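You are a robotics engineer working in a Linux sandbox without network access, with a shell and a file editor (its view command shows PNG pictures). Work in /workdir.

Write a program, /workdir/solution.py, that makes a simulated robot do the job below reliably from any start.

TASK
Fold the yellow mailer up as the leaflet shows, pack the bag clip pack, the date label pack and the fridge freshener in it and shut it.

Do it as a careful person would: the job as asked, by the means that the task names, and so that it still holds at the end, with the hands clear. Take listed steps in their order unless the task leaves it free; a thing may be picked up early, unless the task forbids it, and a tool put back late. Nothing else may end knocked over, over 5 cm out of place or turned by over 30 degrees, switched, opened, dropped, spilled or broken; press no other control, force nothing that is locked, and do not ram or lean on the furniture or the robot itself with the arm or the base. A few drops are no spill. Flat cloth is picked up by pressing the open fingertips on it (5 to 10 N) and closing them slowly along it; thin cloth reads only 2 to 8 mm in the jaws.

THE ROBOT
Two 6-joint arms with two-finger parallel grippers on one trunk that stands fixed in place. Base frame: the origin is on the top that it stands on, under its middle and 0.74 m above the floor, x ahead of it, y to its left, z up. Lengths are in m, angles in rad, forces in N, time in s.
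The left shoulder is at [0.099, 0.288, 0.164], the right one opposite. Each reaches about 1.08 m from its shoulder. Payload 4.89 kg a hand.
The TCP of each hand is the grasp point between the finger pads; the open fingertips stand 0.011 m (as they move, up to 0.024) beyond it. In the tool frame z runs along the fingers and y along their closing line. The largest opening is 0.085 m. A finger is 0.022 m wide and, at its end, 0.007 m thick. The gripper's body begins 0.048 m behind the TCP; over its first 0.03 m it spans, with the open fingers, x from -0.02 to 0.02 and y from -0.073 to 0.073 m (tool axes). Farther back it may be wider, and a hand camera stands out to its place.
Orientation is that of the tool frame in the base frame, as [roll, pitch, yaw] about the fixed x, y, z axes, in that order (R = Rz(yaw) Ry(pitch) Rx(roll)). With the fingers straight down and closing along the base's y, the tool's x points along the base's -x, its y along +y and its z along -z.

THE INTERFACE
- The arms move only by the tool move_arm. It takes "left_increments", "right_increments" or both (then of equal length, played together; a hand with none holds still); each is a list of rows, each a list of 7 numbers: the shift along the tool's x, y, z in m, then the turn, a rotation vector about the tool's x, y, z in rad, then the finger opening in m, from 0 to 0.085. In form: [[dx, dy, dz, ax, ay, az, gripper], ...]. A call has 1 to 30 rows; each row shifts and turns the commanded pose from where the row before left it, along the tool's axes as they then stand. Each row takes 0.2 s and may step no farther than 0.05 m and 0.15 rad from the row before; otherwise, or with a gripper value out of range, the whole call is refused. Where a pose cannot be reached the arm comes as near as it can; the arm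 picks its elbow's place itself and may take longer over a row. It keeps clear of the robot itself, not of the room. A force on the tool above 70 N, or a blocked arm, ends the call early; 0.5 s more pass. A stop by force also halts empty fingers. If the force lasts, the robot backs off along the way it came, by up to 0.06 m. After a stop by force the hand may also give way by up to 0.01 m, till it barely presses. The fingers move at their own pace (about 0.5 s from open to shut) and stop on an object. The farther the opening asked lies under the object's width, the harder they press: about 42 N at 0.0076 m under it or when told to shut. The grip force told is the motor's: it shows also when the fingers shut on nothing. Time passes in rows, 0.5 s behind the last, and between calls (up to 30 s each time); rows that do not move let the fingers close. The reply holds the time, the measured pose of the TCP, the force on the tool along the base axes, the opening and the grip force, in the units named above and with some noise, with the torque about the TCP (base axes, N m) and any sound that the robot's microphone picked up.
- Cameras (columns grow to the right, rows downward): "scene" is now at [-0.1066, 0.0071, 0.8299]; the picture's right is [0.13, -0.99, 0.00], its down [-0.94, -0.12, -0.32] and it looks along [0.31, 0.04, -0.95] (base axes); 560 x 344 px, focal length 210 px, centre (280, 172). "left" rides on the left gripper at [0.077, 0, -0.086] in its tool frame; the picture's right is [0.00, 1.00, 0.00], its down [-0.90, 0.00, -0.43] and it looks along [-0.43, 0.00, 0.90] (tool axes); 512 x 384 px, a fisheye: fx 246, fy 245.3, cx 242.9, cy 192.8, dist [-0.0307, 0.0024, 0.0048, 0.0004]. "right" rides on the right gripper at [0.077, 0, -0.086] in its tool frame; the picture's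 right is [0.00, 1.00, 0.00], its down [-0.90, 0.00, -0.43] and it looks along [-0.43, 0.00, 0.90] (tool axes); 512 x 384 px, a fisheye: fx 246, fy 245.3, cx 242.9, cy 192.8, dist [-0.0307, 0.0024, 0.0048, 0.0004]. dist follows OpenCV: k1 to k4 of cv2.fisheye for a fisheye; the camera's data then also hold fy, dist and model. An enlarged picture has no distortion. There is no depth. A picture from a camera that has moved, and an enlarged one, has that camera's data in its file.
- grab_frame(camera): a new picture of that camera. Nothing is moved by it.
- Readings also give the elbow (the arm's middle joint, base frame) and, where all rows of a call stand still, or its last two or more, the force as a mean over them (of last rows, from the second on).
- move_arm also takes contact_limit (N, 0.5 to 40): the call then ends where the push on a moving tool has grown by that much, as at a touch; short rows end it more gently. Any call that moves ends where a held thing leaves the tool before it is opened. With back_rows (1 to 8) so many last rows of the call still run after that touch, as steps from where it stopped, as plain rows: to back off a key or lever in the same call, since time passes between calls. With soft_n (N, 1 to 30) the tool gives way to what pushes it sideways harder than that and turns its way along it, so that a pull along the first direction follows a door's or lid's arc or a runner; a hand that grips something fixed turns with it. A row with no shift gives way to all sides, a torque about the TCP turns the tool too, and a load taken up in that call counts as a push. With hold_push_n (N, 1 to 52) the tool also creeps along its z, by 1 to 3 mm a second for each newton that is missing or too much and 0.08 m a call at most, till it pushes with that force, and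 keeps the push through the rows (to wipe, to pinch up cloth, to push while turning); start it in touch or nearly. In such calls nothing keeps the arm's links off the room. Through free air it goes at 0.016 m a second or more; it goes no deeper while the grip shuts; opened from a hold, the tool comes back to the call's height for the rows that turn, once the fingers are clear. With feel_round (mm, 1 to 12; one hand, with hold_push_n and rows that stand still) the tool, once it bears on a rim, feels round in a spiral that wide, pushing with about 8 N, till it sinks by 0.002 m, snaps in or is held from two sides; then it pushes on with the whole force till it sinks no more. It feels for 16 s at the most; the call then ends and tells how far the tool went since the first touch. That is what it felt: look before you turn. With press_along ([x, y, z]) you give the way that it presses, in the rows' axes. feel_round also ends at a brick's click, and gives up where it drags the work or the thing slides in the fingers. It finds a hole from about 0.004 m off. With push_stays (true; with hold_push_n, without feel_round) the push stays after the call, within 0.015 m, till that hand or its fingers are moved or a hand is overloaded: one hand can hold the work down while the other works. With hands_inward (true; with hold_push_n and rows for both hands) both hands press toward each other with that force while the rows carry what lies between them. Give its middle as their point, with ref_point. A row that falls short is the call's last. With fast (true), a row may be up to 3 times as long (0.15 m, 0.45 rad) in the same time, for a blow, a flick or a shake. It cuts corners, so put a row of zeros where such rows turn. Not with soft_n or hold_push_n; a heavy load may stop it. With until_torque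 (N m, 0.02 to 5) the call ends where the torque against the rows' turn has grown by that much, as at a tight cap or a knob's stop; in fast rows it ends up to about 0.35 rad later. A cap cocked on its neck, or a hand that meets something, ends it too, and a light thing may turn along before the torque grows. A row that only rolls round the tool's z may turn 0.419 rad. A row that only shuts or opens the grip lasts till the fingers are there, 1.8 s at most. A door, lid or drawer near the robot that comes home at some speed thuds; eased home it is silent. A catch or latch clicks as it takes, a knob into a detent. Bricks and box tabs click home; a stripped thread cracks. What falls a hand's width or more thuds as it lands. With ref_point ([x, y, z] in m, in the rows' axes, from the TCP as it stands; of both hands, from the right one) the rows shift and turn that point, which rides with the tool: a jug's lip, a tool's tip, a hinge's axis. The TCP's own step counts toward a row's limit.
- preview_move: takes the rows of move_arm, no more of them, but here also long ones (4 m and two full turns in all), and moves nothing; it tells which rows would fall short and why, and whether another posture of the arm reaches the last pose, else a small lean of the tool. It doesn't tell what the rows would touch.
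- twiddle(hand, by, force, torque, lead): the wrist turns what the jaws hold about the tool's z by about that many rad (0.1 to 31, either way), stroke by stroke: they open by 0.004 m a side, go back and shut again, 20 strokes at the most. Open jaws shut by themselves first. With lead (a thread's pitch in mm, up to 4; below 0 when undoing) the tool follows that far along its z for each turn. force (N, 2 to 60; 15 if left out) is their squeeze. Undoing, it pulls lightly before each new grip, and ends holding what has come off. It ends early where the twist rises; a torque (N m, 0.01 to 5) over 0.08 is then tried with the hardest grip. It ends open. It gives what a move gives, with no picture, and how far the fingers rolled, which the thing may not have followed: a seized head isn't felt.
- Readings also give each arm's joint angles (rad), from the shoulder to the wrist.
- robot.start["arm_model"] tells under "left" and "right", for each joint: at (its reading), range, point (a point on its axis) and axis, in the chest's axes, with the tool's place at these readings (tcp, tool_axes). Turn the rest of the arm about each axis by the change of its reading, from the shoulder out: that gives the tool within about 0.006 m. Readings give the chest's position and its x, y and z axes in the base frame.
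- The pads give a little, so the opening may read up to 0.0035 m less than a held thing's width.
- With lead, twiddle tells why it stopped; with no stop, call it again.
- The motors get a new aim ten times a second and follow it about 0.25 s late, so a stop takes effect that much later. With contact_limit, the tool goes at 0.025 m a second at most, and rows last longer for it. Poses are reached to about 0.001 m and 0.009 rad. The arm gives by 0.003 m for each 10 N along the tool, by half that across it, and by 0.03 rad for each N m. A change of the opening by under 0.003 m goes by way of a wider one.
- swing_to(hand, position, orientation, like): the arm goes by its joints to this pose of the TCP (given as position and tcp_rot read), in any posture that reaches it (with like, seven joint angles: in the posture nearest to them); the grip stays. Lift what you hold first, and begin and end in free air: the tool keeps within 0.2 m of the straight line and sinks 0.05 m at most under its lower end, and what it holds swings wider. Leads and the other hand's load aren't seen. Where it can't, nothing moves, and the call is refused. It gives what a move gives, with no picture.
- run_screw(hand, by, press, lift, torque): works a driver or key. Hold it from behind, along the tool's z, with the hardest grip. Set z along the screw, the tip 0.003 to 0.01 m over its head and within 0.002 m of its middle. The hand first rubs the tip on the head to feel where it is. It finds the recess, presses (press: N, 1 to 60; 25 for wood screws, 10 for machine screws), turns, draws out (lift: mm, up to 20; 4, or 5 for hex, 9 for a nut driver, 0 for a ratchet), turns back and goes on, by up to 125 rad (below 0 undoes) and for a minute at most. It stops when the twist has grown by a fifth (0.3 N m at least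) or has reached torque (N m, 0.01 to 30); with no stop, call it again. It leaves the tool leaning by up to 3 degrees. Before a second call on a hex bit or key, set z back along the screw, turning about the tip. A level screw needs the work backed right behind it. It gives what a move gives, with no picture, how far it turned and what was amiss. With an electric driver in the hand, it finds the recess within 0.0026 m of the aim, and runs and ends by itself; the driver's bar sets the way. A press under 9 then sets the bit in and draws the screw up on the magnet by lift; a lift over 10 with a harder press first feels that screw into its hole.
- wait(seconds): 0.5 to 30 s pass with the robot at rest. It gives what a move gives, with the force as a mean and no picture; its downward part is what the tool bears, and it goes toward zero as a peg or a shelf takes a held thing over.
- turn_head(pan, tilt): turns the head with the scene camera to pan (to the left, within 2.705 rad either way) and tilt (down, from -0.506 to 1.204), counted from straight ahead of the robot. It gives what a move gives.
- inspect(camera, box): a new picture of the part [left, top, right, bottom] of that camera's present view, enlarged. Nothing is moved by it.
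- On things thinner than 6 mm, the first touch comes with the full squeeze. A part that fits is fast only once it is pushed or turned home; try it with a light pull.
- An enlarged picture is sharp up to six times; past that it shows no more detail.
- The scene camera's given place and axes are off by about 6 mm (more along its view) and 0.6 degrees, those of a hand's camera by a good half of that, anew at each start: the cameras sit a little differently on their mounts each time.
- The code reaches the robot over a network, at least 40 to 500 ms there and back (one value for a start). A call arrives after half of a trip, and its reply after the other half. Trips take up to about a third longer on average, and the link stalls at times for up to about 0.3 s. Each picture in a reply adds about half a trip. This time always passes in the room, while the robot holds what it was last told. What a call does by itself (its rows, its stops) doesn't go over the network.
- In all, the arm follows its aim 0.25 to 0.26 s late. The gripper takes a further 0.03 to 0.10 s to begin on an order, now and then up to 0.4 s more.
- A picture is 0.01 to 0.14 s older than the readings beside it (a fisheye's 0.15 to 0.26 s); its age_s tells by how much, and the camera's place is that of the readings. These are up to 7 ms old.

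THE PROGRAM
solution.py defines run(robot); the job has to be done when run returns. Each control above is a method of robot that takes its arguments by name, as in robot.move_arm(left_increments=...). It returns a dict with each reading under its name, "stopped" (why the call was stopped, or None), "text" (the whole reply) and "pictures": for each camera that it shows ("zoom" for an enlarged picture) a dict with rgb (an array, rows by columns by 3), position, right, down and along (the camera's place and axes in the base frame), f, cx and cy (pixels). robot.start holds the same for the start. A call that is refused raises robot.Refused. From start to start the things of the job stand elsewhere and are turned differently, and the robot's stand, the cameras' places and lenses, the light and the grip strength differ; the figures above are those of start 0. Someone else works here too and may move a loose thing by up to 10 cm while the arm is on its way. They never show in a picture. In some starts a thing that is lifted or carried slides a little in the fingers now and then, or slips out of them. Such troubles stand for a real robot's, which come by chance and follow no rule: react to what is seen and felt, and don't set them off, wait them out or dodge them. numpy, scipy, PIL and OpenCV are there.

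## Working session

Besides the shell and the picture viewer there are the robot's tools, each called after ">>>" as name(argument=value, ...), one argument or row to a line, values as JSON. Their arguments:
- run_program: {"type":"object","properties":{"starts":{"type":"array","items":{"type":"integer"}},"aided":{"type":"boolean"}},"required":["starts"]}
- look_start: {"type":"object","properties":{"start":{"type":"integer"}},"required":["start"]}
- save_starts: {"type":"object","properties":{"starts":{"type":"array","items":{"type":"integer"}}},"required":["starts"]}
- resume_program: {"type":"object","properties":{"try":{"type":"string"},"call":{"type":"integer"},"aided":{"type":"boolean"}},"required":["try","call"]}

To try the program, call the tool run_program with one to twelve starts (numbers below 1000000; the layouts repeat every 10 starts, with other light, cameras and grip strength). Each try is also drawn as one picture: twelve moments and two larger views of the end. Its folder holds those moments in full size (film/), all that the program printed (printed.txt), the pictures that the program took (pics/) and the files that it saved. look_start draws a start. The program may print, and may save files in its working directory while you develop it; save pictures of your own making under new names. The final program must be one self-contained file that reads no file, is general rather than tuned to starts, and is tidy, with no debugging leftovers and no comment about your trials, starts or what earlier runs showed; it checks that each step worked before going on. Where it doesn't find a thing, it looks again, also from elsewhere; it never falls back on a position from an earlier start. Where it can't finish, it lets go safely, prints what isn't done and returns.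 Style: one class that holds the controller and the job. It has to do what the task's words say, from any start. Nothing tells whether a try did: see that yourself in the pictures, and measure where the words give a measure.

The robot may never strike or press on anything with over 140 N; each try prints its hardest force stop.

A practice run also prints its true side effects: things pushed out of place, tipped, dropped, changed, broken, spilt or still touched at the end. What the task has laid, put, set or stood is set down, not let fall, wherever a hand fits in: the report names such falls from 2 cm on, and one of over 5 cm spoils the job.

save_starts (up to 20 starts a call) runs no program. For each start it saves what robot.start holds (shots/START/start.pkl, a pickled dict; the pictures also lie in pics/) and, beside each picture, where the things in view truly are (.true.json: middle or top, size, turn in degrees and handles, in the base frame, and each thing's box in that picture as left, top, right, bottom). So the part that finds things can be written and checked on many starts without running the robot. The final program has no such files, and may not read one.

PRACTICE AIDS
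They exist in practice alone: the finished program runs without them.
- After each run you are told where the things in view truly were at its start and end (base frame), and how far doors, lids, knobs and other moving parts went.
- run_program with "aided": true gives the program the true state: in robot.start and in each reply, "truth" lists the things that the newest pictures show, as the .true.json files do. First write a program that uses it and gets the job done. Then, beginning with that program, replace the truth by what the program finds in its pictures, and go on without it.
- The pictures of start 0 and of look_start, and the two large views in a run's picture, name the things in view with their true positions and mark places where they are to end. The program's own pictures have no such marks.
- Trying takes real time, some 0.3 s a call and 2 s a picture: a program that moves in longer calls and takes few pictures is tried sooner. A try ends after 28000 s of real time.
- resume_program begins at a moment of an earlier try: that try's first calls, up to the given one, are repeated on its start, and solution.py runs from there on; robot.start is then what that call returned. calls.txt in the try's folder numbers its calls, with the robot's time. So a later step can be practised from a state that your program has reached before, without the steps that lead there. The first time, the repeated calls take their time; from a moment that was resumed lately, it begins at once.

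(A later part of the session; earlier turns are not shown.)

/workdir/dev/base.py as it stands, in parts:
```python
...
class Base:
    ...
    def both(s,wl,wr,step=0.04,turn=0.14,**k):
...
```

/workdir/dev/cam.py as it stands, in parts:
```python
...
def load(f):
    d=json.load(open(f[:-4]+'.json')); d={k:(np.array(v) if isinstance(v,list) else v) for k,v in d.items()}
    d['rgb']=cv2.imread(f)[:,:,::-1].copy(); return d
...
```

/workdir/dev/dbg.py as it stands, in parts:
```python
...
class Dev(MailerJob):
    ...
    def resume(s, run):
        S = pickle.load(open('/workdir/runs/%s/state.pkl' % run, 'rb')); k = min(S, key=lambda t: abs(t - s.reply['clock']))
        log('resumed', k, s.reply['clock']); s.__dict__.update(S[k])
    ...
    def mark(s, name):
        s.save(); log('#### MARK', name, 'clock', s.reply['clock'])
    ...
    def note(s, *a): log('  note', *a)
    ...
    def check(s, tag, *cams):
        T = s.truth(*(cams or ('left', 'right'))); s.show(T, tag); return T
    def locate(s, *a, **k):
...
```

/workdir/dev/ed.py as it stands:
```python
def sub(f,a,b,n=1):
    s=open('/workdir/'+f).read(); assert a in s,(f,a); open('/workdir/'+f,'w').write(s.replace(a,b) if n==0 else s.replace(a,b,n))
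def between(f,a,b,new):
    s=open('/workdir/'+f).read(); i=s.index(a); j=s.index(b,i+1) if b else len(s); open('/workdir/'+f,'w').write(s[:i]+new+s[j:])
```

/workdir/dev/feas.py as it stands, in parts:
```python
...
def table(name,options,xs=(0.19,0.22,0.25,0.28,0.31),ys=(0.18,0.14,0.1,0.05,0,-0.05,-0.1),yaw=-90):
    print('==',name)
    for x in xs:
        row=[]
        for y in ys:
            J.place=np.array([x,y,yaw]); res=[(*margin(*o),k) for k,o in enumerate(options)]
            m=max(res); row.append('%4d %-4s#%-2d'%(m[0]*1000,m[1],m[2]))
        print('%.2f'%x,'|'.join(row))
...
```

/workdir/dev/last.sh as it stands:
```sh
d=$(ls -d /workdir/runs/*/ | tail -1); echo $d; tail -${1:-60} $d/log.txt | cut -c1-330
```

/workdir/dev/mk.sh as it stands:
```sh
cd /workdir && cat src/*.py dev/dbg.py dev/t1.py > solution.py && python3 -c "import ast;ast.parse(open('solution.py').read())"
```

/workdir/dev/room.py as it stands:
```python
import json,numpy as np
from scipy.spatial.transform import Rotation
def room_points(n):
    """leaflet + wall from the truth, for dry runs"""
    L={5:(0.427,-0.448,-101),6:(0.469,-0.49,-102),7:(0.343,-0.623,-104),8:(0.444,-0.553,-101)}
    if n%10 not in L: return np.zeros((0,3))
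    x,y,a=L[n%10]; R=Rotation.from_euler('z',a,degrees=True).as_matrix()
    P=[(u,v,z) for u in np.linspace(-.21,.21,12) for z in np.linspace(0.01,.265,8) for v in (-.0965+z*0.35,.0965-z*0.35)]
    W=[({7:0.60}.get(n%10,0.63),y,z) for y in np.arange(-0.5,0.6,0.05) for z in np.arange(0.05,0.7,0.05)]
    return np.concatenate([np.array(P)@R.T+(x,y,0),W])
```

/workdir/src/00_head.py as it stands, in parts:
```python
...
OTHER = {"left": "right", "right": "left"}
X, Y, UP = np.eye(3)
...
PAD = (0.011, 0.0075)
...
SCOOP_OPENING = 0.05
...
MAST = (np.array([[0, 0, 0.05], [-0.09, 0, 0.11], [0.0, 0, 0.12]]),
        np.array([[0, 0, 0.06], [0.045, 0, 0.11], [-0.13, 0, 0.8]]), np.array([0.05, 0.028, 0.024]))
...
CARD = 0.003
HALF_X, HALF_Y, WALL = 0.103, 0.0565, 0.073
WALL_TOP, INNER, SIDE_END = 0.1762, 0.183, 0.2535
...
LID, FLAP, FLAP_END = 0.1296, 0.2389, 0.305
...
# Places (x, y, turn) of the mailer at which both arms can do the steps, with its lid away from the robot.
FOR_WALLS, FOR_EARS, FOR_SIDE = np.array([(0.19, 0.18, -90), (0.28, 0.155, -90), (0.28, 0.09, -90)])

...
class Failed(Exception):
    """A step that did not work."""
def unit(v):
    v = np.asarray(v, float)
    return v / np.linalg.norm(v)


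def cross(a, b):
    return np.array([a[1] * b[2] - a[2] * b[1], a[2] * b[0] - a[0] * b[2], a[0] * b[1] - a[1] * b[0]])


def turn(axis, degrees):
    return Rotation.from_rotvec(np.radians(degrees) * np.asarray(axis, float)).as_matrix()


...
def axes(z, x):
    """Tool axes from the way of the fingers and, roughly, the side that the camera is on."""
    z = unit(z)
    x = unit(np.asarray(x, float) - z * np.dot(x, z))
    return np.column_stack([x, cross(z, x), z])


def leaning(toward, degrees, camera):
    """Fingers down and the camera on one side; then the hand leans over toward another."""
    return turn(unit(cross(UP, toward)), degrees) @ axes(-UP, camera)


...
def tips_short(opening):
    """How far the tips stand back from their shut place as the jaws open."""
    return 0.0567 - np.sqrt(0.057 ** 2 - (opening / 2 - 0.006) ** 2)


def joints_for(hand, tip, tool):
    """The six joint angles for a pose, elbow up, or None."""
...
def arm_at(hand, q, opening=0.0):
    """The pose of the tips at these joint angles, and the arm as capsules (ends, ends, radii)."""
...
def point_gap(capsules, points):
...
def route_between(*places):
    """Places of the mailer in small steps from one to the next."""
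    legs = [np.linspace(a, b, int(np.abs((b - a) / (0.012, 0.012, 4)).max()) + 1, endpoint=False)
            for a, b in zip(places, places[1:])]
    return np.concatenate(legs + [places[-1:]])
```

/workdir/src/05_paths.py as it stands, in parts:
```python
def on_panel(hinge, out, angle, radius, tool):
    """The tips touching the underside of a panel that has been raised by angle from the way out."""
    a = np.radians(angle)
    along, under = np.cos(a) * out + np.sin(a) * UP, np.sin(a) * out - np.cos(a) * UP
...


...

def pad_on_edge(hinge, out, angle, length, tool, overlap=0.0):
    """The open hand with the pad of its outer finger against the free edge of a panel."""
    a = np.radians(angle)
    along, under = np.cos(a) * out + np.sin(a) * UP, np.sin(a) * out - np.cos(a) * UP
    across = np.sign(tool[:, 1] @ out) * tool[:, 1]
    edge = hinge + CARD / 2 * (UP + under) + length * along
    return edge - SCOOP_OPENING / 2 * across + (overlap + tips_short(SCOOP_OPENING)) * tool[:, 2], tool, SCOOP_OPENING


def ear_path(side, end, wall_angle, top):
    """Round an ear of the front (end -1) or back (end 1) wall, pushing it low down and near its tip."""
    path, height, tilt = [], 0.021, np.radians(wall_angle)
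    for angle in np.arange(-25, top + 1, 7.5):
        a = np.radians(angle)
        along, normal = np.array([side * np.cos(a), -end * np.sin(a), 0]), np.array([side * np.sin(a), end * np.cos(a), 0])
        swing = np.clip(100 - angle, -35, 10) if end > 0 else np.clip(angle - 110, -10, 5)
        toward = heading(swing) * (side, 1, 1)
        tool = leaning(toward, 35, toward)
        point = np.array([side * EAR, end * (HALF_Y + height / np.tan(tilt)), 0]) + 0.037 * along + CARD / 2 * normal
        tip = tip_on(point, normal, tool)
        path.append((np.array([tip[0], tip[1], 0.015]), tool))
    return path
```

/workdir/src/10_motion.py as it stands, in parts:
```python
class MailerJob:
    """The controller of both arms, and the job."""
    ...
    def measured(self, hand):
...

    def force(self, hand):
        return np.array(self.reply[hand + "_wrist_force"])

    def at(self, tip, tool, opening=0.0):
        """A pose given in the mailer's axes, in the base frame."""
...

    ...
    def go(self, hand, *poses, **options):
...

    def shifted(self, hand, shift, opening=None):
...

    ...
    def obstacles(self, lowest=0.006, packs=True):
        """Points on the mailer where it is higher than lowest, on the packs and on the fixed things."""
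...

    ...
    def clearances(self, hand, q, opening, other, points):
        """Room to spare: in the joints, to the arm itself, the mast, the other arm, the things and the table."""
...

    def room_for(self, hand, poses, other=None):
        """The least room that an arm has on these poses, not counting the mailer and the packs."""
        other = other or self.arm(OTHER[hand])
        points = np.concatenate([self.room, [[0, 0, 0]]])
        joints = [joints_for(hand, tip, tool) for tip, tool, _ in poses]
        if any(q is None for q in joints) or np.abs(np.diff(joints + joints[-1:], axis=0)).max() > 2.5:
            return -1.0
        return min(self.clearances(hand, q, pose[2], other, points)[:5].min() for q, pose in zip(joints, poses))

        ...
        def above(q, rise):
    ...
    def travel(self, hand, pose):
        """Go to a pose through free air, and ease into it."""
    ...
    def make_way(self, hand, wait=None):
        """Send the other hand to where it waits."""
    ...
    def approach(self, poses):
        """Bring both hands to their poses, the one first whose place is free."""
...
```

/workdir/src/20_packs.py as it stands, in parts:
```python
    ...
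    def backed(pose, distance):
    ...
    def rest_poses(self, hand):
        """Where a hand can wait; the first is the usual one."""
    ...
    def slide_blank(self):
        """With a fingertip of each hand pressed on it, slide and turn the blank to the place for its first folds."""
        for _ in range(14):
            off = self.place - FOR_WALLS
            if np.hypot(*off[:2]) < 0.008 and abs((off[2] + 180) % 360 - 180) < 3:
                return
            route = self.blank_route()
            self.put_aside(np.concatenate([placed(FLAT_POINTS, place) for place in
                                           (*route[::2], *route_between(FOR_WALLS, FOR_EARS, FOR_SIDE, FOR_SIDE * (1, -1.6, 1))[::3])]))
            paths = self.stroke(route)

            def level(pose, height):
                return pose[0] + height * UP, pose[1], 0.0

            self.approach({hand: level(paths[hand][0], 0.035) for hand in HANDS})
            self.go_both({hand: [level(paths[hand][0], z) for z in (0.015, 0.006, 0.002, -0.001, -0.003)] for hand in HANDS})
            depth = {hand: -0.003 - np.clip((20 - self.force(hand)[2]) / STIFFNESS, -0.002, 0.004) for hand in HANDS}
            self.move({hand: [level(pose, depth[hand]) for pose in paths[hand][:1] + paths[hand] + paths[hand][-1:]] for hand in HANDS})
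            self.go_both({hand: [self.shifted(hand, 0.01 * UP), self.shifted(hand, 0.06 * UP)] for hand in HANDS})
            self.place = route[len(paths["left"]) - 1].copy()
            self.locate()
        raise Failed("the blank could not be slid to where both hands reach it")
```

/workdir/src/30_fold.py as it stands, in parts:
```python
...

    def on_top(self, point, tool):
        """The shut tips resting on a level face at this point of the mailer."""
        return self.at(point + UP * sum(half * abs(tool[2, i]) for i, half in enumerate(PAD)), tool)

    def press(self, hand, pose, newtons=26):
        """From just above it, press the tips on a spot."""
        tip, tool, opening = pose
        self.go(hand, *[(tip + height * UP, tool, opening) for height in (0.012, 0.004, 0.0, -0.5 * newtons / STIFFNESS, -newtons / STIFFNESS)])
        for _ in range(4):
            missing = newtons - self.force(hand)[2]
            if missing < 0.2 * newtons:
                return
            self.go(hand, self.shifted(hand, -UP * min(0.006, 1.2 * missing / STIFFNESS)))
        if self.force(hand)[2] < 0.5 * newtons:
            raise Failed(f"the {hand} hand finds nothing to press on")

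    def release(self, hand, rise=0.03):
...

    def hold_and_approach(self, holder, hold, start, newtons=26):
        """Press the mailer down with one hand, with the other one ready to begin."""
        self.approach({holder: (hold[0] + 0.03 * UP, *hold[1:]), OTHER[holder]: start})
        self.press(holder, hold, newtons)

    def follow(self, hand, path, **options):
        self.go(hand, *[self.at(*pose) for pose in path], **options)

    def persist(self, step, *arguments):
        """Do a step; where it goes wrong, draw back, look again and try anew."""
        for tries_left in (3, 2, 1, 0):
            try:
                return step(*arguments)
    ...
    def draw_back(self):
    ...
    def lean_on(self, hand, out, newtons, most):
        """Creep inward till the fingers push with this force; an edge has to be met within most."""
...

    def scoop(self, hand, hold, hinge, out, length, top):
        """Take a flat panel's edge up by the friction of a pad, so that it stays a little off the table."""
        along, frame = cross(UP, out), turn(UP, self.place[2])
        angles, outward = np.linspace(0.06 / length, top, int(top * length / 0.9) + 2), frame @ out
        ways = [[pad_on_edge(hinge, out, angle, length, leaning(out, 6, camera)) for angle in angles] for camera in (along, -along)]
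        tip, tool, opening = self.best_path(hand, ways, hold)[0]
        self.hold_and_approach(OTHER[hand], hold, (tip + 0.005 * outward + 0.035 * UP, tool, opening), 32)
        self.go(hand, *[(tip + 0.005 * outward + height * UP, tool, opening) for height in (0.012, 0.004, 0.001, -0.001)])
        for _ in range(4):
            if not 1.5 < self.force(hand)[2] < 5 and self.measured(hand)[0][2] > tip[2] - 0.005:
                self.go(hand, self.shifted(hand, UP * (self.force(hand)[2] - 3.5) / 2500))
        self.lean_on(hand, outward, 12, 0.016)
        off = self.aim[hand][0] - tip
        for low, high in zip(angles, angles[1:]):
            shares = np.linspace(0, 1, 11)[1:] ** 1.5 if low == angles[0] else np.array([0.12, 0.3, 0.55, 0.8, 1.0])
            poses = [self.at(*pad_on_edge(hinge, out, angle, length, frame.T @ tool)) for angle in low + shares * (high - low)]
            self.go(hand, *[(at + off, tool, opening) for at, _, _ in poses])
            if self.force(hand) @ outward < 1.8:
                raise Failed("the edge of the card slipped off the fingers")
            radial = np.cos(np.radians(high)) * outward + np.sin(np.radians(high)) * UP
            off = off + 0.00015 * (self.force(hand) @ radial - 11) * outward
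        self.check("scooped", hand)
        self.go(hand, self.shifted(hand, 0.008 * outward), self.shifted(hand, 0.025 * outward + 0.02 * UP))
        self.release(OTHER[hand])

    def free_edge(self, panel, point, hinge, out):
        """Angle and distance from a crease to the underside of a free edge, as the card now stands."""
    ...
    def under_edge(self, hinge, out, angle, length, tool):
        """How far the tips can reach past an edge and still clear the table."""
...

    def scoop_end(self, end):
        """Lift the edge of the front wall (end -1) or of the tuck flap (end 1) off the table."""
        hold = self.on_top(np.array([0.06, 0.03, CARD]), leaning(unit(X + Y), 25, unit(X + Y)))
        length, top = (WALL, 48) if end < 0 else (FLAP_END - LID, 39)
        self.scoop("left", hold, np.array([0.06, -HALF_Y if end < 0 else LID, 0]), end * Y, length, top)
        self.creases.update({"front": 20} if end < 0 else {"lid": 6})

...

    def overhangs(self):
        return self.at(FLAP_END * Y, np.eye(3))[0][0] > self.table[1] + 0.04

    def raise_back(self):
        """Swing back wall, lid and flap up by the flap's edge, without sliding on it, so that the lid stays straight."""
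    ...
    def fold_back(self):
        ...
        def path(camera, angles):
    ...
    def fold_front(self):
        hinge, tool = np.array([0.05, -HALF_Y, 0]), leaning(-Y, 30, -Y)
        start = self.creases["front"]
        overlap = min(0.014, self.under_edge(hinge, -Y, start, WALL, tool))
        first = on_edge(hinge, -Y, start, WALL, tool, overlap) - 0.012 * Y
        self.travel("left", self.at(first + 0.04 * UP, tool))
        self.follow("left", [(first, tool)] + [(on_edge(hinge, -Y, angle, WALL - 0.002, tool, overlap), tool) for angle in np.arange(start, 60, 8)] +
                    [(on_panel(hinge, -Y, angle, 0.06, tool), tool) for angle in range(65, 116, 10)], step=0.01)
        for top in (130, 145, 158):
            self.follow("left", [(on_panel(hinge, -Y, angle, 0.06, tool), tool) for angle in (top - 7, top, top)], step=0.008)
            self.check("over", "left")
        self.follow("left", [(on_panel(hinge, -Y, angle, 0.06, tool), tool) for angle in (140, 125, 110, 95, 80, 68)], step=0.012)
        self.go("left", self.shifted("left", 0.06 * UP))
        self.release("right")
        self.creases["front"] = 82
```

View /workdir/runs/037_start5/film.png

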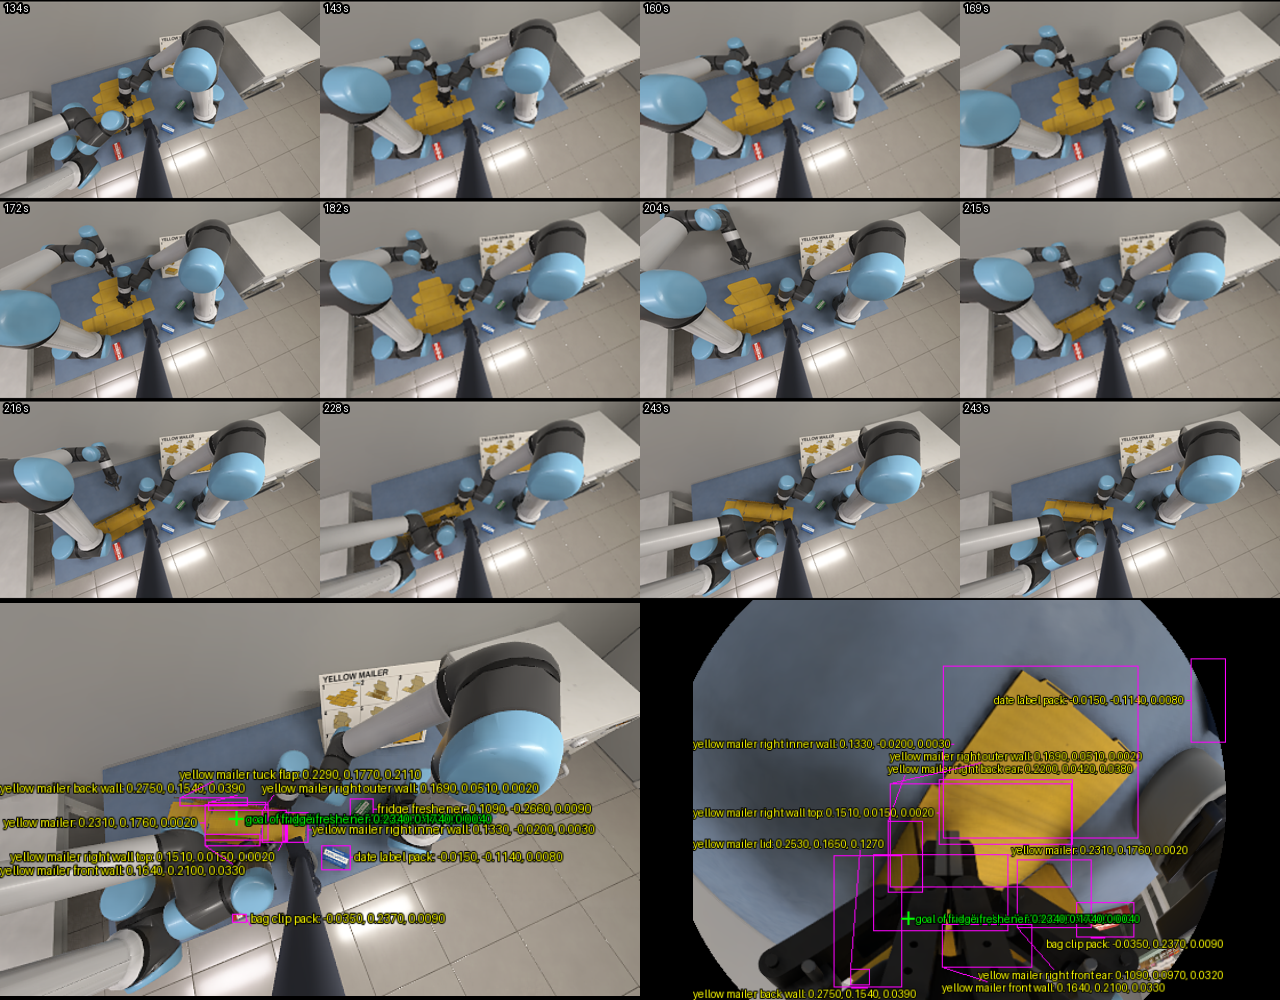

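```bash
cd /workdir
cat > dev/lib.py <<'E'
import sys,glob,pickle,numpy as np
sys.path.insert(0,'/workdir/dev')
exec(''.join(open(f).read() for f in sorted(glob.glob('/workdir/src/*.py'))))
np.set_printoptions(precision=3, suppress=True, linewidth=200)
from room import room_points
class R:
    start=pickle.load(open('/workdir/shots/5/start.pkl','rb'))
def job(place,start=7,**cr):
    j=MailerJob(R()); j.place=np.array(place,float); j.room=room_points(start); j.table=(-.14,.58,-.87,.48); return j
def gaps(j,hand,pose,other=None):
    """joints,self,mast,other,room | card vs links, card vs hand body"""
    q=joints_for(hand,*pose[:2])
    if q is None: return None
    o=j.arm(OTHER[hand],other or j.rest_poses(OTHER[hand])[0])
    c=j.clearances(hand,q,pose[2],o,j.room)[:5]
    arm=arm_at(hand,q,pose[2])[2]; pts=j.obstacles(packs=False)[:-len(j.room)-1]
    if not len(pts): return np.round(np.r_[c,1,1]*1000).astype(int)
    return np.round(np.r_[c,point_gap(tuple(p[:8] for p in arm),pts),point_gap(tuple(p[[8,9,12]] for p in arm),pts)]*1000).astype(int)
E
cat > dev/f3.py <<'E'
from lib import *
for st in [(.19,.18),(.19,.165),(.24,.15),(.28,.155),(.28,.12),(.28,.09)]:
  j=job((*st,-90)); j.creases['front']=82
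  for lean,cam in ((12,X),(12,-X),(25,X)):
    hold=j.at(np.array([.21,0,-.003]),leaning(X,lean,cam),.07)
    g=[]
    for b,l in ((20,30),(60,40),(100,48),(140,0),(158,-5)):
        j.creases.update(back=b,lid=l); g.append(gaps(j,'right',hold))
    print(st,'hold',lean,cam[0],None if g[0] is None else np.min(g,0))
  hold=j.at(np.array([.21,0,-.003]),leaning(X,12,X),.07)
  hinge=np.array([.055,HALF_Y,0])
  for cam in (Y,-Y):
    g=[];m=[]
    for b,l in ((46,22),(70,22),(100,22),(120,15),(140,0),(158,-5)):
        j.creases.update(back=b,lid=l); t=leaning(Y,np.interp(b,(70,140),(45,25)),cam)
        g.append(gaps(j,'left',j.at(on_panel(hinge,Y,b,.058,t),t),hold)); m.append(point_gap(MAST,j.obstacles(packs=False)[:-1]))
    print('   over',cam[1],np.min(g,0),'mast',round(min(m),3))
  g=[]
  for a,b,l in ((30,12,25),(58,31,37),(80,50,42),(110,78,45),(136,100,48)):
        j.creases.update(back=b,lid=l); t=leaning(Y,np.interp(a,(20,65),(8,35)),-Y)
        g.append(gaps(j,'left',j.at(on_panel(hinge,Y,a,.225,t),t),hold))
  print('   raise',np.min(g,0))
E
cd dev && python3 f3.py
```

```text
(0.19, 0.18) hold 12 1.0 [ 56  75  54 210 178  83  39]
(0.19, 0.18) hold 12 -1.0 [ 56  75  54 151 178  83   7]
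(0.19, 0.18) hold 25 1.0 [ 24  23  67 235 147 112  63]
   over 1.0 [ 22  78 153  69  66  16  11] mast 0.053
   over -1.0 [ 84  78 137  69  66  16 -18] mast 0.053
   raise [110  72 105  91  43  46  61]
(0.19, 0.165) hold 12 1.0 [ 49  63  62 224 171  83  39]
(0.19, 0.165) hold 12 -1.0 [ 49  63  62 165 171  83   7]
(0.19, 0.165) hold 25 1.0 [ 17   9  77 249 146 112  63]
   over 1.0 [ 27  79 148  69  63  28  11] mast 0.047
   over -1.0 [ 89  79 128  69  63  28 -18] mast 0.047
   raise [114  72  93  91  40  58  61]
(0.24, 0.15) hold 12 1.0 [ 53  71 112 251 141  83  39]
(0.24, 0.15) hold 12 -1.0 [ 53  71 112 195 141  83   7]
(0.24, 0.15) hold 25 1.0 [ 24  22 124 276 122 112  63]
   over 1.0 [ 25  78 182  69  14  43  11] mast 0.048
   over -1.0 [112  78 158  69  14  43 -18] mast 0.048
   raise [132  72 110  91  -9 101  61]
(0.28, 0.155) hold 12 1.0 [ 67  77 145 261 127  83  39]
(0.28, 0.155) hold 12 -1.0 [ 67  77 145 209 127  83   7]
(0.28, 0.155) hold 25 1.0 [ 40  49 155 283 100 112  63]
   over 1.0 [ 21  77 180  69 -22  43  11] mast 0.077
   over -1.0 [125  77 180  69 -22  43 -18] mast 0.077
   raise [143  72 143  91 -37 128  61]
(0.28, 0.12) hold 12 1.0 [ 53  69 161 293 113  83  39]
(0.28, 0.12) hold 12 -1.0 [ 53  69 161 239 113  83   7]
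(0.28, 0.12) hold 25 1.0 [ 26  25 173 316 104 112  63]
   over 1.0 [ 29  78 183  69 -17  43  11] mast 0.055
   over -1.0 [138  78 183  69 -17  43 -18] mast 0.055
   raise [154  72 127  91 -25 143  61]
(0.28, 0.09) hold 12 1.0 [ 41  50 178 321 109  83  39]
(0.28, 0.09) hold 12 -1.0 [ 41  50 178 266 109  83   7]
(0.28, 0.09) hold 25 1.0 [ 16   6 177 344 117 112  63]
   over 1.0 [ 36  79 186  69 -17  43  11] mast 0.044
   over -1.0 [150  79 176  69 -17  43 -18] mast 0.044
   raise [165  73 118  91 -25 143  61]
```

```bash
cd /workdir && python3 - <<'E'
import sys; sys.path.insert(0,'dev')
from ed import *
sub('src/00_head.py',"[(0.19, 0.18, -90), (0.28, 0.155, -90), (0.28, 0.09, -90)]","[(0.19, 0.17, -90), (0.28, 0.155, -90), (0.28, 0.11, -90)]")
between('src/05_paths.py',"def pad_on_edge","def ear_path",'''def pad_at(point, out, tool, opening):
    """The open hand with the end of its outer finger's pad at a point."""
    across = np.sign(tool[:, 1] @ out) * tool[:, 1]
    return point - opening / 2 * across + tips_short(opening) * tool[:, 2], tool, opening


def pad_on_edge(hinge, out, angle, length, tool, opening=SCOOP_OPENING, overlap=0.0):
    """The open hand with the pad of its outer finger against the free edge of a panel."""
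    a = np.radians(angle)
    along, under = np.cos(a) * out + np.sin(a) * UP, np.sin(a) * out - np.cos(a) * UP
    return pad_at(hinge + CARD / 2 * (UP + under) + length * along + overlap * tool[:, 2], out, tool, opening)


def roll_path(side, start):
    """The open hand stands a side wall up with its inner finger, rolls the inner wall over and pinches both."""
    out, path = side * X, []
    tool = leaning(out, 15, -Y)
    for angle in np.append(np.arange(start, 85, 10), 90):
        a = np.radians(angle)
        touch = HALF_X * out + 0.122 * (np.cos(a) * out + np.sin(a) * UP) + 0.013 * out
        path.append(pad_at(touch, -out, tool, 0.07))
    for angle in np.arange(15, 181, 15):
        a, lean = np.radians(angle), np.interp(angle, (100, 150), (15, 0))
        crease = HALF_X * out + (WALL + CARD / 2) * UP + (INNER - WALL_TOP) * (np.cos(a / 2) * UP - np.sin(a / 2) * out)
        face = np.cos(a) * out + np.sin(a) * UP
        touch = crease + 0.045 * (np.cos(a) * UP - np.sin(a) * out) + CARD / 2 * face
        touch += out * np.interp(angle, (15, 60, 90, 105), (0.012, 0.0075, 0.004, 0))
        apart = (HALF_X + 0.003 - touch @ out) / np.cos(np.radians(lean)) + np.interp(angle, (45, 100), (0.03, 0))
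        path.append(pad_at(touch, -out, leaning(out, lean, -Y), min(0.07, apart)))
    return path


''')
sub('src/10_motion.py','''    def room_for(self, hand, poses, other=None):
        """The least room that an arm has on these poses, not counting the mailer and the packs."""''','''    def room_for(self, hand, poses, other=None):
        """The least room that an arm has on these poses, not counting the mailer and the packs."""''')
between('src/30_fold.py',"    def on_top(","    def press(",'''    def on_top(self, point, tool, opening=0.0):
        """The tips resting on a level face, round this point of the mailer."""
        rise = PAD[0] * abs(tool[2, 0]) + (PAD[1] + opening / 2) * abs(tool[2, 1])
        return self.at(point + rise * UP + (opening > 0) * tips_short(opening) * tool[:, 2], tool, opening)

''')
between('src/30_fold.py',"    def hold_and_approach(","    def follow(",'''    def hold_and_approach(self, holder, hold, start, newtons=26):
        """Press the mailer down with one hand, with the other one ready to begin. No hold: it is held already."""
        pressing = self.force(holder)[2] > 0.6 * newtons
        if hold is None or pressing and np.linalg.norm(self.measured(holder)[0] - hold[0]) < 0.008:
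            self.travel(OTHER[holder], start)
            return
        if pressing:
            self.release(holder)
        self.approach({holder: (hold[0] + 0.03 * UP, *hold[1:]), OTHER[holder]: start})
        self.press(holder, hold, newtons)

''')
sub('src/30_fold.py',"""0.025 * outward + 0.02 * UP))
        self.release(OTHER[hand])""","""0.025 * outward + 0.02 * UP))""")
sub('src/30_fold.py',"def scoop(self, hand, hold, hinge, out, length, top):","def scoop(self, hand, hold, hinge, out, length, top, cameras):")
sub('src/30_fold.py',"        along, frame = cross(UP, out), turn(UP, self.place[2])\n","        frame = turn(UP, self.place[2])\n")
sub('src/30_fold.py',"for camera in (along, -along)]","for camera in cameras]")
between('src/30_fold.py',"    def scoop_end(","    def overhangs(",'''    def hold_floor(self):
        return self.on_top(np.array([0.05, 0.032, CARD]), leaning(unit(X + Y), 25, unit(X + Y)))

    def scoop_end(self, end):
        """Lift the edge of the front wall (end -1) or of the tuck flap (end 1) off the table."""
        length, top = (WALL, 48) if end < 0 else (FLAP_END - LID, 39)
        self.scoop("left", self.hold_floor(), np.array([0.05, -HALF_Y if end < 0 else LID, 0]), end * Y, length, top, (X, -X))
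        self.creases.update({"front": 20} if end < 0 else {"lid": 8})

    def hold_side(self):
        return self.on_top(np.array([0.205, 0, CARD]), leaning(X, 12, X), 0.07)

''')
sub('src/30_fold.py',"        self.travel(\"left\", self.at(first + 0.04 * UP, tool))\n","        self.hold_and_approach(\"right\", self.hold_floor(), self.at(first + 0.04 * UP, tool))\n")
sub('src/30_fold.py',"""        self.go("left", self.shifted("left", 0.06 * UP))
        self.release("right")
""","""        self.go("left", self.shifted("left", 0.06 * UP))
""")
open('/workdir/src/40_sides.py','w').write('''
    # ---- Moving the box by one of its walls ----

    def box_room(self, hand, grip, route):
        """The room that an arm has while it leads the box along a route with this grip."""
        here, rooms = self.place, []
        for self.place in route:
            pose = self.at(*grip)
            room = self.room_for(hand, [pose], self.arm(OTHER[hand], self.rest_poses(OTHER[hand])[0]))
            if room > -1:
                room = min(room, point_gap(tuple(part[:9] for part in self.arm(hand, pose)), self.obstacles()))
            rooms.append(room)
        self.place = here
        return min(rooms)

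    def pinch(self, hand, grip, thickness):
        """Take a wall between the fingers from above."""
        tip, tool, opening = self.at(*grip)
        self.travel(hand, (tip + 0.055 * UP, tool, opening))
        self.go(hand, *[(tip + height * UP, tool, opening) for height in (0.04, 0.025, 0.01, 0, 0)])
        self.go(hand, (tip, tool, 0.0))
        if abs(self.reply[hand + "_gripper_width"] - thickness + 0.0015) > 0.003:
            raise Failed("the fingers missed the wall")

    def lead(self, hand, grip, goal):
        """Slide the box, held by a wall, to another place."""
        poses = []
        for self.place in route_between(self.place, goal):
            poses.append(self.at(*grip[:2]))
        self.go(hand, *poses, poses[-1])

    def unpinch(self, hand):
        self.go(hand, self.shifted(hand, 0, 0.035))
        self.go(hand, self.shifted(hand, 0.065 * UP), step=0.025)

    def shift_box(self, goal):
        route = route_between(self.place, goal)
        grips = [(hand, (np.array([x, -HALF_Y, 0.045]), axes(-UP, camera), 0.04))
                 for hand in HANDS for x in (0.05, -0.05) for camera in (X, -X)]
        hand, grip = max(grips, key=lambda each: self.box_room(*each, route[[0, len(route) // 2, -1]]))
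        self.note("shift", hand, grip[0], grip[1][:, 0], self.box_room(hand, grip, route))
        self.draw_back()
        self.make_way(hand)
        self.pinch(hand, grip, CARD)
        self.lead(hand, grip, goal)
        self.unpinch(hand)

    # ---- Ears and side walls ----

    def hold_inside(self, x):
        return self.on_top(np.array([x, 0, CARD]), leaning(-Y, 4, -Y), 0.05)

    def fold_ear(self, side, end, hold):
        hand, wall = HANDS[side > 0], "back" if end > 0 else "front"
        path = [self.at(*pose) for pose in ear_path(side, end, self.creases[wall], 150)]
        self.hold_and_approach(OTHER[hand], hold, self.backed(path[0], 0.04))
        self.go(hand, *path, path[-1], step=0.012)
        self.check("ear", hand)
        self.go(hand, *path[-2:11:-1], step=0.02)
        self.go(hand, self.backed(path[11], 0.01), self.backed(path[11], 0.09), step=0.02)
        self.creases[wall + " ear", side] = 78

    def scoop_side(self, side, hold):
        self.scoop(HANDS[side > 0], hold, np.array([side * 0.18, 0, 0]), side * X, SIDE_END - 0.18, 58, (-Y,))
        self.creases["top", side] = self.creases["inner", side] = 10

    def raise_side(self, side, hold):
        """Swing outer and inner wall up together by the free edge."""
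        hand, out, hinge = HANDS[side > 0], side * X, np.array([side * HALF_X, 0, 0])
        start, length = self.free_edge(("inner", side), SIDE_END * out, hinge, out)
        tool, outward = leaning(out, 10, -Y), turn(UP, self.place[2]) @ out
        overlap = min(0.018, self.under_edge(hinge, out, start, length, tool))
        first = self.at(*pad_on_edge(hinge, out, start, length, tool, 0.07, overlap))
        self.hold_and_approach(OTHER[hand], hold, self.backed((first[0] + 0.008 * outward, *first[1:]), 0.04))
        self.go(hand, *[self.backed((first[0] + 0.008 * outward, *first[1:]), back) for back in (0.008, 0)])
        self.lean_on(hand, outward, 5, 0.025)
        off = self.aim[hand][0] - first[0]
        poses = [self.at(*pad_on_edge(hinge, out, angle, length - 0.002 * min(1, (angle - start) / 12), tool, 0.07, overlap))
                 for angle in start + (98 - start) * np.linspace(0, 1, 28)[1:] ** 1.3]
        self.go(hand, *[(tip + off, *rest) for tip, *rest in poses[:16]])
        self.check("rising", hand)
        self.go(hand, *[(tip + off, *rest) for tip, *rest in poses[16:]])
        self.check("up", hand)
        self.go(hand, *poses[-3:15:-3], self.shifted(hand, 0.07 * outward + 0.04 * UP))
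        self.creases["outer", side] = 45

    def roll_side(self, side, hold):
        hand = HANDS[side > 0]
        path = [self.at(*pose) for pose in roll_path(side, self.creases["outer", side] - 8)]
        self.hold_and_approach(OTHER[hand], hold, self.backed(path[0], 0.05))
        self.go(hand, *path[:-9], step=0.012)
        for index in range(-9, 0):
            self.go(hand, path[index], step=0.006)
            if index % 2:
                self.check("roll", hand)
        self.go(hand, self.shifted(hand, 0, 0.0))
        self.check("locked", hand)
        self.unpinch(hand)
        self.creases.update({(panel, side): 90 for panel in ("outer", "top", "inner", "front ear", "back ear")})
''')
E
cat > dev/f4.py <<'E'
from lib import *
def mn(g): return None if any(x is None for x in g) else np.min(g,0)
for st in [(.28,.155),(.28,.135),(.28,.115),(.28,.09)]:
  j=job((*st,-90)); j.creases.update(front=82,back=82,lid=3)
  print(st)
  for x in (-.01,-.03,-.05): print('  hold',x,gaps(j,'left',j.hold_inside(x)))
  hold=j.hold_inside(-.03)
  for end in (1,-1): print('  ear',end,mn([gaps(j,'right',j.at(*p),hold) for p in ear_path(1,end,82,150)]))
  j.creases.update({('front ear',1):78,('back ear',1):78})
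  for x in (-.05,-.065):
    hold=j.hold_inside(x)
    print('  scoop',mn([gaps(j,'right',j.at(*pad_on_edge(np.array([.18,0,0]),X,a,.08,leaning(X,6,-Y))),hold) for a in (0,30,58)]),
        'raise',mn([gaps(j,'right',j.at(*pad_on_edge(np.array([.103,0,0]),X,a,.155,leaning(X,10,-Y),.07,.018)),hold) for a in (10,30,58,80,98)]),
        'roll',mn([gaps(j,'right',j.at(*p),hold) for p in roll_path(1,38)]))
for p in roll_path(1,38): print(p[0]*1000,round(p[2]*1000),end='; ')
E
cd dev && python3 f4.py
```

```text
(0.28, 0.155)
  hold -0.01 [ 41  50 171 309 288  51  25]
  hold -0.03 [ 33  37 184 327 288  51  25]
  hold -0.05 [ 26  24 181 346 288  51  25]
  ear 1 [ 72  72 100  28  72  41   3]
  ear -1 [ 27  31  51  49 130  58   6]
  scoop [ 70  72 131 117 132  91  57] raise [ 71  74 127 -13 132  76  42] roll [ 61  68 120   2 127  40  33]
  scoop [ 70  72 131 131 132  91  57] raise [ 71  74 127   2 132  76  42] roll [ 61  68 120  12 127  40  33]
(0.28, 0.135)
  hold -0.01 [ 49  64 156 291 288  51  25]
  hold -0.03 [ 41  50 171 309 288  51  25]
  hold -0.05 [ 33  37 184 327 288  51  25]
  ear 1 [ 62  73 111  28  58  41   3]
  ear -1 [ 16  11  55  49 118  58   6]
  scoop [ 62  72 141 117 123  91  57] raise [ 62  74 138 -13 123  76  42] roll [ 54  68 115   2 127  40  33]
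  scoop [ 62  72 141 131 123  91  57] raise [ 62  74 138   2 123  76  42] roll [ 54  68 115  12 127  40  33]
(0.28, 0.115)
  hold -0.01 [ 58  66 143 273 289  51  25]
  hold -0.03 [ 49  64 156 291 288  51  25]
  hold -0.05 [ 41  50 171 309 288  51  25]
  ear 1 [ 53  74 123  28  47  41   3]
  ear -1 [  6 -10  63  49 107  58   6]
  scoop [ 54  71 150 117 116  91  57] raise [ 54  72 149 -13 116  76  42] roll [ 48  62 112   2 131  40  33]
  scoop [ 54  71 150 131 116  91  57] raise [ 54  72 149   2 116  76  42] roll [ 48  62 112  12 131  40  33]
(0.28, 0.09)
  hold -0.01 [ 69  66 128 250 288  51  25]
  hold -0.03 [ 60  66 140 268 289  51  25]
  hold -0.05 [ 52  66 153 286 288  51  25]
  ear 1 [ 41  55 138  28  39  41   3]
  ear -1 [ -8 -37  77  49  99  58   6]
  scoop [ 44  55 163 117 113  91  57] raise [ 45  56 164 -13 114  76  42] roll [ 41  51 111   2 138  40  33]
  scoop [ 44  55 163 131 113  91  57] raise [ 45  56 164   2 114  76  42] roll [ 41  51 111  12 138  40  33]
[243.97    0.     58.683] 70; [229.467   0.     74.236] 70; [212.483   0.     87.035] 70; [193.535   0.     96.689] 70; [173.198   0.    102.907] 70; [147.833   0.    105.573] 70; [119.291   0.    120.357] 32; [112.164   0.    112.619] 46; [105.613   0.    101.654] 58; [96.668  0.    91.507] 60; [89.078  0.    80.513] 60; [83.166  0.    69.59 ] 56; [79.021  0.    58.614] 54; [81.253  0.    50.061] 49; [84.781  0.    42.94 ] 42; [89.316  0.    37.329] 33; [94.581  0.    32.351] 23; [100.35    0.     29.799] 11; 
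```

```bash
cd /workdir && python3 - <<'E'
import sys; sys.path.insert(0,'dev')
from ed import *
sub('src/00_head.py',"FOR_WALLS, FOR_EARS, FOR_SIDE = np.array([(0.19, 0.17, -90), (0.28, 0.155, -90), (0.28, 0.11, -90)])","FOR_WALLS, FOR_RIGHT, FOR_LEFT = np.array([(0.19, 0.17, -90), (0.28, 0.145, -90), (0.28, -0.145, -90)])")
sub('src/20_packs.py',"route_between(FOR_WALLS, FOR_EARS, FOR_SIDE, FOR_SIDE * (1, -1.6, 1))","route_between(FOR_WALLS, FOR_RIGHT, FOR_LEFT)")
sub('src/05_paths.py',"""        apart = (HALF_X + 0.003 - touch @ out) / np.cos(np.radians(lean)) + np.interp(angle, (45, 100), (0.03, 0))
        path.append(pad_at(touch, -out, leaning(out, lean, -Y), min(0.07, apart)))""","""        apart = (HALF_X + 0.003 - touch @ out) / np.cos(np.radians(lean)) if angle > 90 else 0.065
        path.append(pad_at(touch, -out, leaning(out, lean, -Y), apart))""")
sub('src/05_paths.py',"path.append(pad_at(touch, -out, tool, 0.07))","path.append(pad_at(touch, -out, tool, 0.065))")
sub('src/40_sides.py',"tool, 0.07, overlap","tool, 0.06, overlap",0)
sub('src/40_sides.py',"(98 - start)","(94 - start)")
E
cat > dev/t1.py <<'E'


def main(j):
    j.resume('036_start5'); j.locate()
    j.fold_front(); j.locate(); j.mark('front')
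    j.raise_back(); j.locate(); j.mark('back raised')
    if j.creases['back'] < 40: return
    j.fold_back(); j.locate(); j.mark('back')
    if j.creases['back'] < 65 or j.creases['front'] < 65: return
    j.shift_box(FOR_RIGHT); j.locate(); j.mark('shifted')
    hold = j.hold_inside(-0.055)
    j.fold_ear(1, 1, hold); j.locate(); j.mark('ear b')
    j.fold_ear(1, -1, hold); j.locate(); j.mark('ear f')
E
sh dev/mk.sh
```

```text
(no output)
```

>>> resume_program(
  try="036_start5",
  call=76,
  aided=true,
)

```text
start 5: the program ran to its end; ended at 314 s after 69 calls; force stops 1, the hardest at 72 N; side effects: kit box is still touched; picture: runs/038_start5/film.png
truly, at the start (base frame, m): yellow mailer middle [0.193, -0.019, 0.002], turned -72.0 degrees; bag clip pack middle [0.088, 0.272, 0.009], turned -177.0 degrees; yellow mailer inside top [0.197, -0.018, 0.003], turned -72.0 degrees; date label pack middle [0.251, 0.233, 0.008], turned -133.0 degrees; fridge freshener middle [0.109, -0.266, 0.009], turned -61.0 degrees; yellow mailer right lid wing middle [0.405, -0.077, 0.002], turned to 0.0 degrees (shut 90.0, open 0.0); yellow mailer tuck flap middle [0.453, 0.063, 0.002], turned to -0.0 degrees (shut 90.0, open 0.0); yellow mailer lid middle [0.369, 0.037, 0.002], turned to -0.0 degrees (shut 90.0, open 0.0); yellow mailer right back ear middle [0.318, -0.111, 0.002], turned to 0.0 degrees (shut 90.0, open 0.0); yellow mailer back wall middle [0.282, 0.009, 0.002], turned to -0.0 degrees (shut 90.0, open 0.0); yellow mailer left lid wing middle [0.333, 0.15, 0.002], turned to 0.0 degrees (shut 90.0, open 0.0); yellow mailer right wall top middle [0.248, -0.19, 0.002], turned to 0.0 degrees (shut 90.0, open 0.0); yellow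 mailer right outer wall middle [0.236, -0.152, 0.002], turned to -0.0 degrees (shut 90.0, open 0.0); yellow mailer right inner wall middle [0.26, -0.228, 0.002], turned to 0.0 degrees (shut 90.0, open 0.0); mailer leaflet middle [0.427, -0.448, 0.133], turned -101.0 degrees; yellow mailer left back ear middle [0.243, 0.128, 0.002], turned to 0.0 degrees (shut 90.0, open 0.0)
truly, at the end (base frame, m): yellow mailer middle [0.289, 0.155, 0.002], turned -87.0 degrees; bag clip pack middle [-0.035, 0.237, 0.009], turned -176.0 degrees; yellow mailer inside top [0.293, 0.155, 0.003], turned -87.0 degrees; date label pack middle [-0.015, -0.114, 0.008], turned -135.0 degrees; fridge freshener middle [0.109, -0.266, 0.009], turned -61.0 degrees; yellow mailer right front ear middle [0.225, 0.026, 0.034], turned to -9.5 degrees (shut 90.0, open 0.0); yellow mailer front wall middle [0.221, 0.151, 0.036], turned to 72.4 degrees (shut 90.0, open 0.0); yellow mailer back wall middle [0.361, 0.16, 0.034], turned to 63.7 degrees (shut 90.0, open 0.0); yellow mailer left outer wall middle [0.28, 0.295, 0.002], turned to 0.2 degrees (shut 90.0, open 0.0); yellow mailer left front ear middle [0.209, 0.275, 0.033], turned to -11.4 degrees (shut 90.0, open 0.0); yellow mailer left back ear middle [0.353, 0.284, 0.033], turned to -0.7 degrees (shut 90.0, open 0.0); yellow mailer right outer wall middle [0.297, 0.015, 0.002], turned to 0.1 degrees (shut 90.0, open 0.0); yellow mailer right wall top middle [0.299, -0.024, 0.002], turned to -0.4 degrees (shut 90.0, open 0.0); yellow mailer left wall top middle [0.278, 0.335, 0.002], turned to 0.0 degrees (shut 90.0, open 0.0); yellow mailer right inner wall middle [0.302, -0.064, 0.002], turned to 0.3 degrees (shut 90.0, open 0.0);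 yellow mailer lid middle [0.403, 0.162, 0.116], turned to -1.0 degrees (shut 90.0, open 0.0)
truly, parts that move: yellow mailer right lid wing turns from 90 (shut) to 0 (open) degrees: 0 at the start, -1.4 to 0.1 on the way, -1.4 at the end; yellow mailer tuck flap turns from 90 (shut) to 0 (open) degrees: -0 at the start, -2.4 to 4.7 on the way, -1.3 at the end; yellow mailer lid turns from 90 (shut) to 0 (open) degrees: -0 at the start, -9.4 to 33.9 on the way, -1 at the end; yellow mailer right back ear turns from 90 (shut) to 0 (open) degrees: 0 at the start, -10.8 to 145.7 on the way, 78.1 at the end; yellow mailer back wall turns from 90 (shut) to 0 (open) degrees: -0 at the start, -0.1 to 142.4 on the way, 63.7 at the end; yellow mailer left lid wing turns from 90 (shut) to 0 (open) degrees: 0 at the start, 0 to 0 on the way, -0 at the end; yellow mailer right wall top turns from 90 (shut) to 0 (open) degrees: 0 at the start, -0.6 to 0.7 on the way, -0.4 at the end; yellow mailer right outer wall turns from 90 (shut) to 0 (open) degrees: -0 at the start, -1.5 to 0.6 on the way, 0.1 at the end
FAIL Failed('a move was stopped: stopped in row 4 (right hand): the force on the tool passed its limit at 72 N (the readings are from after the stop); the commanded pose is now the measured one')
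```

```bash
cd /workdir && sh dev/last.sh 90
```

```text
/workdir/runs/038_start5/
resumed 170.7 170.7
  TRUTH locate M[0. 0. 2.]/-89.0/t0 front=24 lid=8
182.0 travel l [  49 -139   52] e [-0.8 -1.  -0.7] F [0 0 0] w0  
183.7 travel r [49 32 37] e [-0.6  0.2 -0.2] F [1 0 0] w0  
185.5 press r [51 33  7] e [0.8 0.8 6.3] F [ 4 -1 16] w0  
186.6 press r [51 33  7] e [0.6 1.  9.4] F [ 6 -6 23] w0  
191.9 fold_front l [ 51 -41  53] e [1.2 0.8 1.9] F [ 1 -4  2] w0 H[ 3 -3 21] 
193.6 fold_front l [ 51 -27  45] e [1.1 1.2 2.3] F [-1 -2  1] w0 H[ 3 -2 21] 
  TRUTH over M[-2.  2.  2.]/-90.0/t0 front=128 lid=8
196.0 fold_front l [ 51 -16  36] e [ 0.8 -2.3  2.3] F [-1 -8  2] w0 H[ 3  1 20] 
  TRUTH over M[-2.  3.  2.]/-90.0/t0 front=140 Rfe=-11 lid=8 Lfe=-11
198.4 fold_front l [50  4 33] e [ 0.2 -2.2  3. ] F [  0 -10   8] w0 H[ 2  5 20] 
  TRUTH over M[-5. 13.  2.]/-89.0/t0 front=148 Rfe=-29 lid=9 Lfe=-29
202.5 fold_front l [ 51 -88  52] e [1.1 2.1 1.1] F [0 0 0] w0 H[ 1  5 20] 
203.8 fold_front l [ 52 -90 112] e [ 0.6 -1.9 -0.5] F [ 0 -1  0] w0 H[ 2  6 20] 
  TRUTH locate M[-5. 13.  2.]/-89.0/t0 front=83 Rfe=-12 lid=9
#### MARK front clock 203.8
206.8 release r [54 21 29] e [-0.5  2.5  1.7] F [ 1 -1  0] w0  
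209.8 travel r [205  -2  28] e [ 1.7 -2.5  0.2] F [1 0 0] w71  
214.4 travel l [ 52 328  55] e [-2.9  0.7  1. ] F [ 1  1 -1] w0  
216.5 press r [202   0  -4] e [-1.2  0.5  5.1] F [ 5 -1 15] w73  
218.2 press r [202   1  -5] e [-1.5  0.7  8. ] F [ 4 -2 24] w74  
219.4 raise_back l [ 54 322   7] e [-1.   1.   2.1] F [0 0 0] w0 H[ 4 -3 24] 
222.2 lean_on l [ 54 310   7] e [ -0.2 -11.8   0.1] F [-1  3  0] w0 H[ 3 -3 23] 
224.8 lean_on l [ 54 309   7] e [ 0.2 -0.7  0. ] F [-1  4  1] w0 H[ 2 -3 23] 
227.5 lean_on l [ 54 308   8] e [-0.6  0.2  1.1] F [-1  7  1] w0 H[ 3 -3 24] 
233.4 raise_back l [ 55 183 187] e [1.3 0.8 0.4] F [ 0  1 -1] w0 H[ 1 -3 24] 
  TRUTH rising M[-1. -3.  4.]/-89.0/t0 Rout=-2 flap=5 Rfe=-12 lid=34 front=83 back=33
237.5 raise_back l [  52 -105  158] e [-3.  -2.8 -1.1] F [0 1 1] w0 H[ 1 -2 23] 
  TRUTH up M[-1. -3.  2.]/-89.0/t0 flap=3 Rfe=-12 lid=29 front=83 back=115
241.8 raise_back l [ 56 224 227] e [1.1 2.1 2.6] F [ 1 -1  1] w0 H[ 1 -4 23] 
  TRUTH locate M[-1. -3.  2.]/-89.0/t0 Rfe=-12 flap=2 lid=16 front=83 back=54
#### MARK back raised clock 241.8
  note [-0.707  -0.0137  0.7071]
246.0 travel l [ 57 152  68] e [ 1.7 -1.  -3.7] F [-1 -1  0] w0 H[ 1 -3 23] 
250.3 fold_back l [56  3 34] e [0.7 4.  7.9] F [-2 10 15] w0 H[ 4 -4 23]  the left upper arm leant on something, up to 5 N
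  TRUTH over M[  2. -21.   2.]/-84.0/t0 back=142 Rbe=-11 lid=-9 front=82 Rfe=-12 flap=-2 Lbe=-11
253.9 fold_back l [ 56 154  73] e [0.5 1.  1.6] F [ 0  0 -1] w0 H[ 3 -5 23] 
  TRUTH locate M[  2. -21.   2.]/-84.0/t0 Rfe=-12 back=70 front=82
#### MARK back clock 253.9
  note shift left [ 0.05   -0.0565  0.045 ] [1. 0. 0.] 0.0396244279739902
257.4 draw_back l [ 69 203 107] e [-1.4 -0.6  0.7] F [0 0 0] w0 H[ 2 -5 22] 
258.9 draw_back r [207   8   6] e [ -24.7    2.8 -111.5] F [0 0 0] w70  3 (right hand): the held thing left the tool; the commanded pose is now the measured one
264.6 travel r [596 118 380] e [0.4 0.  0.2] F [0 0 0] w70  
269.9 travel l [ 49 -55 101] e [-0.6  1.1  0.5] F [0 0 0] w40  
271.9 pinch l [ 50 -58  45] e [ 0.1 -1.2  0.4] F [1 0 0] w40  
273.5 pinch l [ 50 -56  45] e [-0.5  0.5 -0.1] F [-1  1  2] w2  
276.6 lead l [ 49 -55  45] e [-0.8  1.8  0.1] F [-1  1  3] w2  
277.9 unpinch l [ 49 -55  44] e [-0.6  1.9 -1. ] F [0 1 1] w35  
279.4 unpinch l [ 50 -58 110] e [ 0.3 -3.1  0.8] F [0 0 0] w35  
  TRUTH locate M[-1.  1.  2.]/-90.0/t0 front=83 Rfe=-12 back=66 Lfe=-12
#### MARK shifted clock 279.4
285.6 travel l [-54   2  31] e [1.  1.7 0.3] F [-1  0  0] w50  
292.1 travel r [149  96  47] e [ 3.   3.1 -1. ] F [0 0 0] w0  
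294.2 press l [-56   1   0] e [-0.5  1.   6.1] F [ 0 -1 15] w52  
295.9 press l [-55   1  -1] e [-0.3  0.9  8.6] F [ 0 -3 29] w53  
302.4 fold_ear r [71 30 15] e [-1.9 -3.   0.4] F [ 1 -2  1] w0 H[ 0 -4 28] 
  TRUTH ear M[0. 1. 2.]/-90.0/t0 Rbe=146 front=83 back=65 Lfe=-12 Rfe=-12
306.1 fold_ear r [122  39  15] e [-2.2 -2.7  0.4] F [0 0 0] w0 H[-1 -3 29] 
308.0 fold_ear r [180  51  89] e [ 0.2 -2.2  0.3] F [0 0 0] w0 H[-1 -3 29] 
  TRUTH locate M[0. 1. 2.]/-90.0/t0 front=83 back=65 Lfe=-12 Rbe=78
#### MARK ear b clock 308.0
312.3 travel r [147 -83  49] e [1.2 2.6 0.9] F [1 0 1] w0 H[-1 -4 30] 
314.0 fold_ear r [138 -87  42] e [ 60.3 -57.   27.3] F [0 1 0] w0 H[0 1 5] 4 (right hand): the force on the tool passed 
FAIL Failed('a move was stopped: stopped in row 4 (right hand): the force on the tool passed its limit at 72 N (the readings are from after the stop); the commanded pose is now the measured one') [('main', 1160), ('fold_ear', 1006), ('go', 384), ('go_both', 381)]
```

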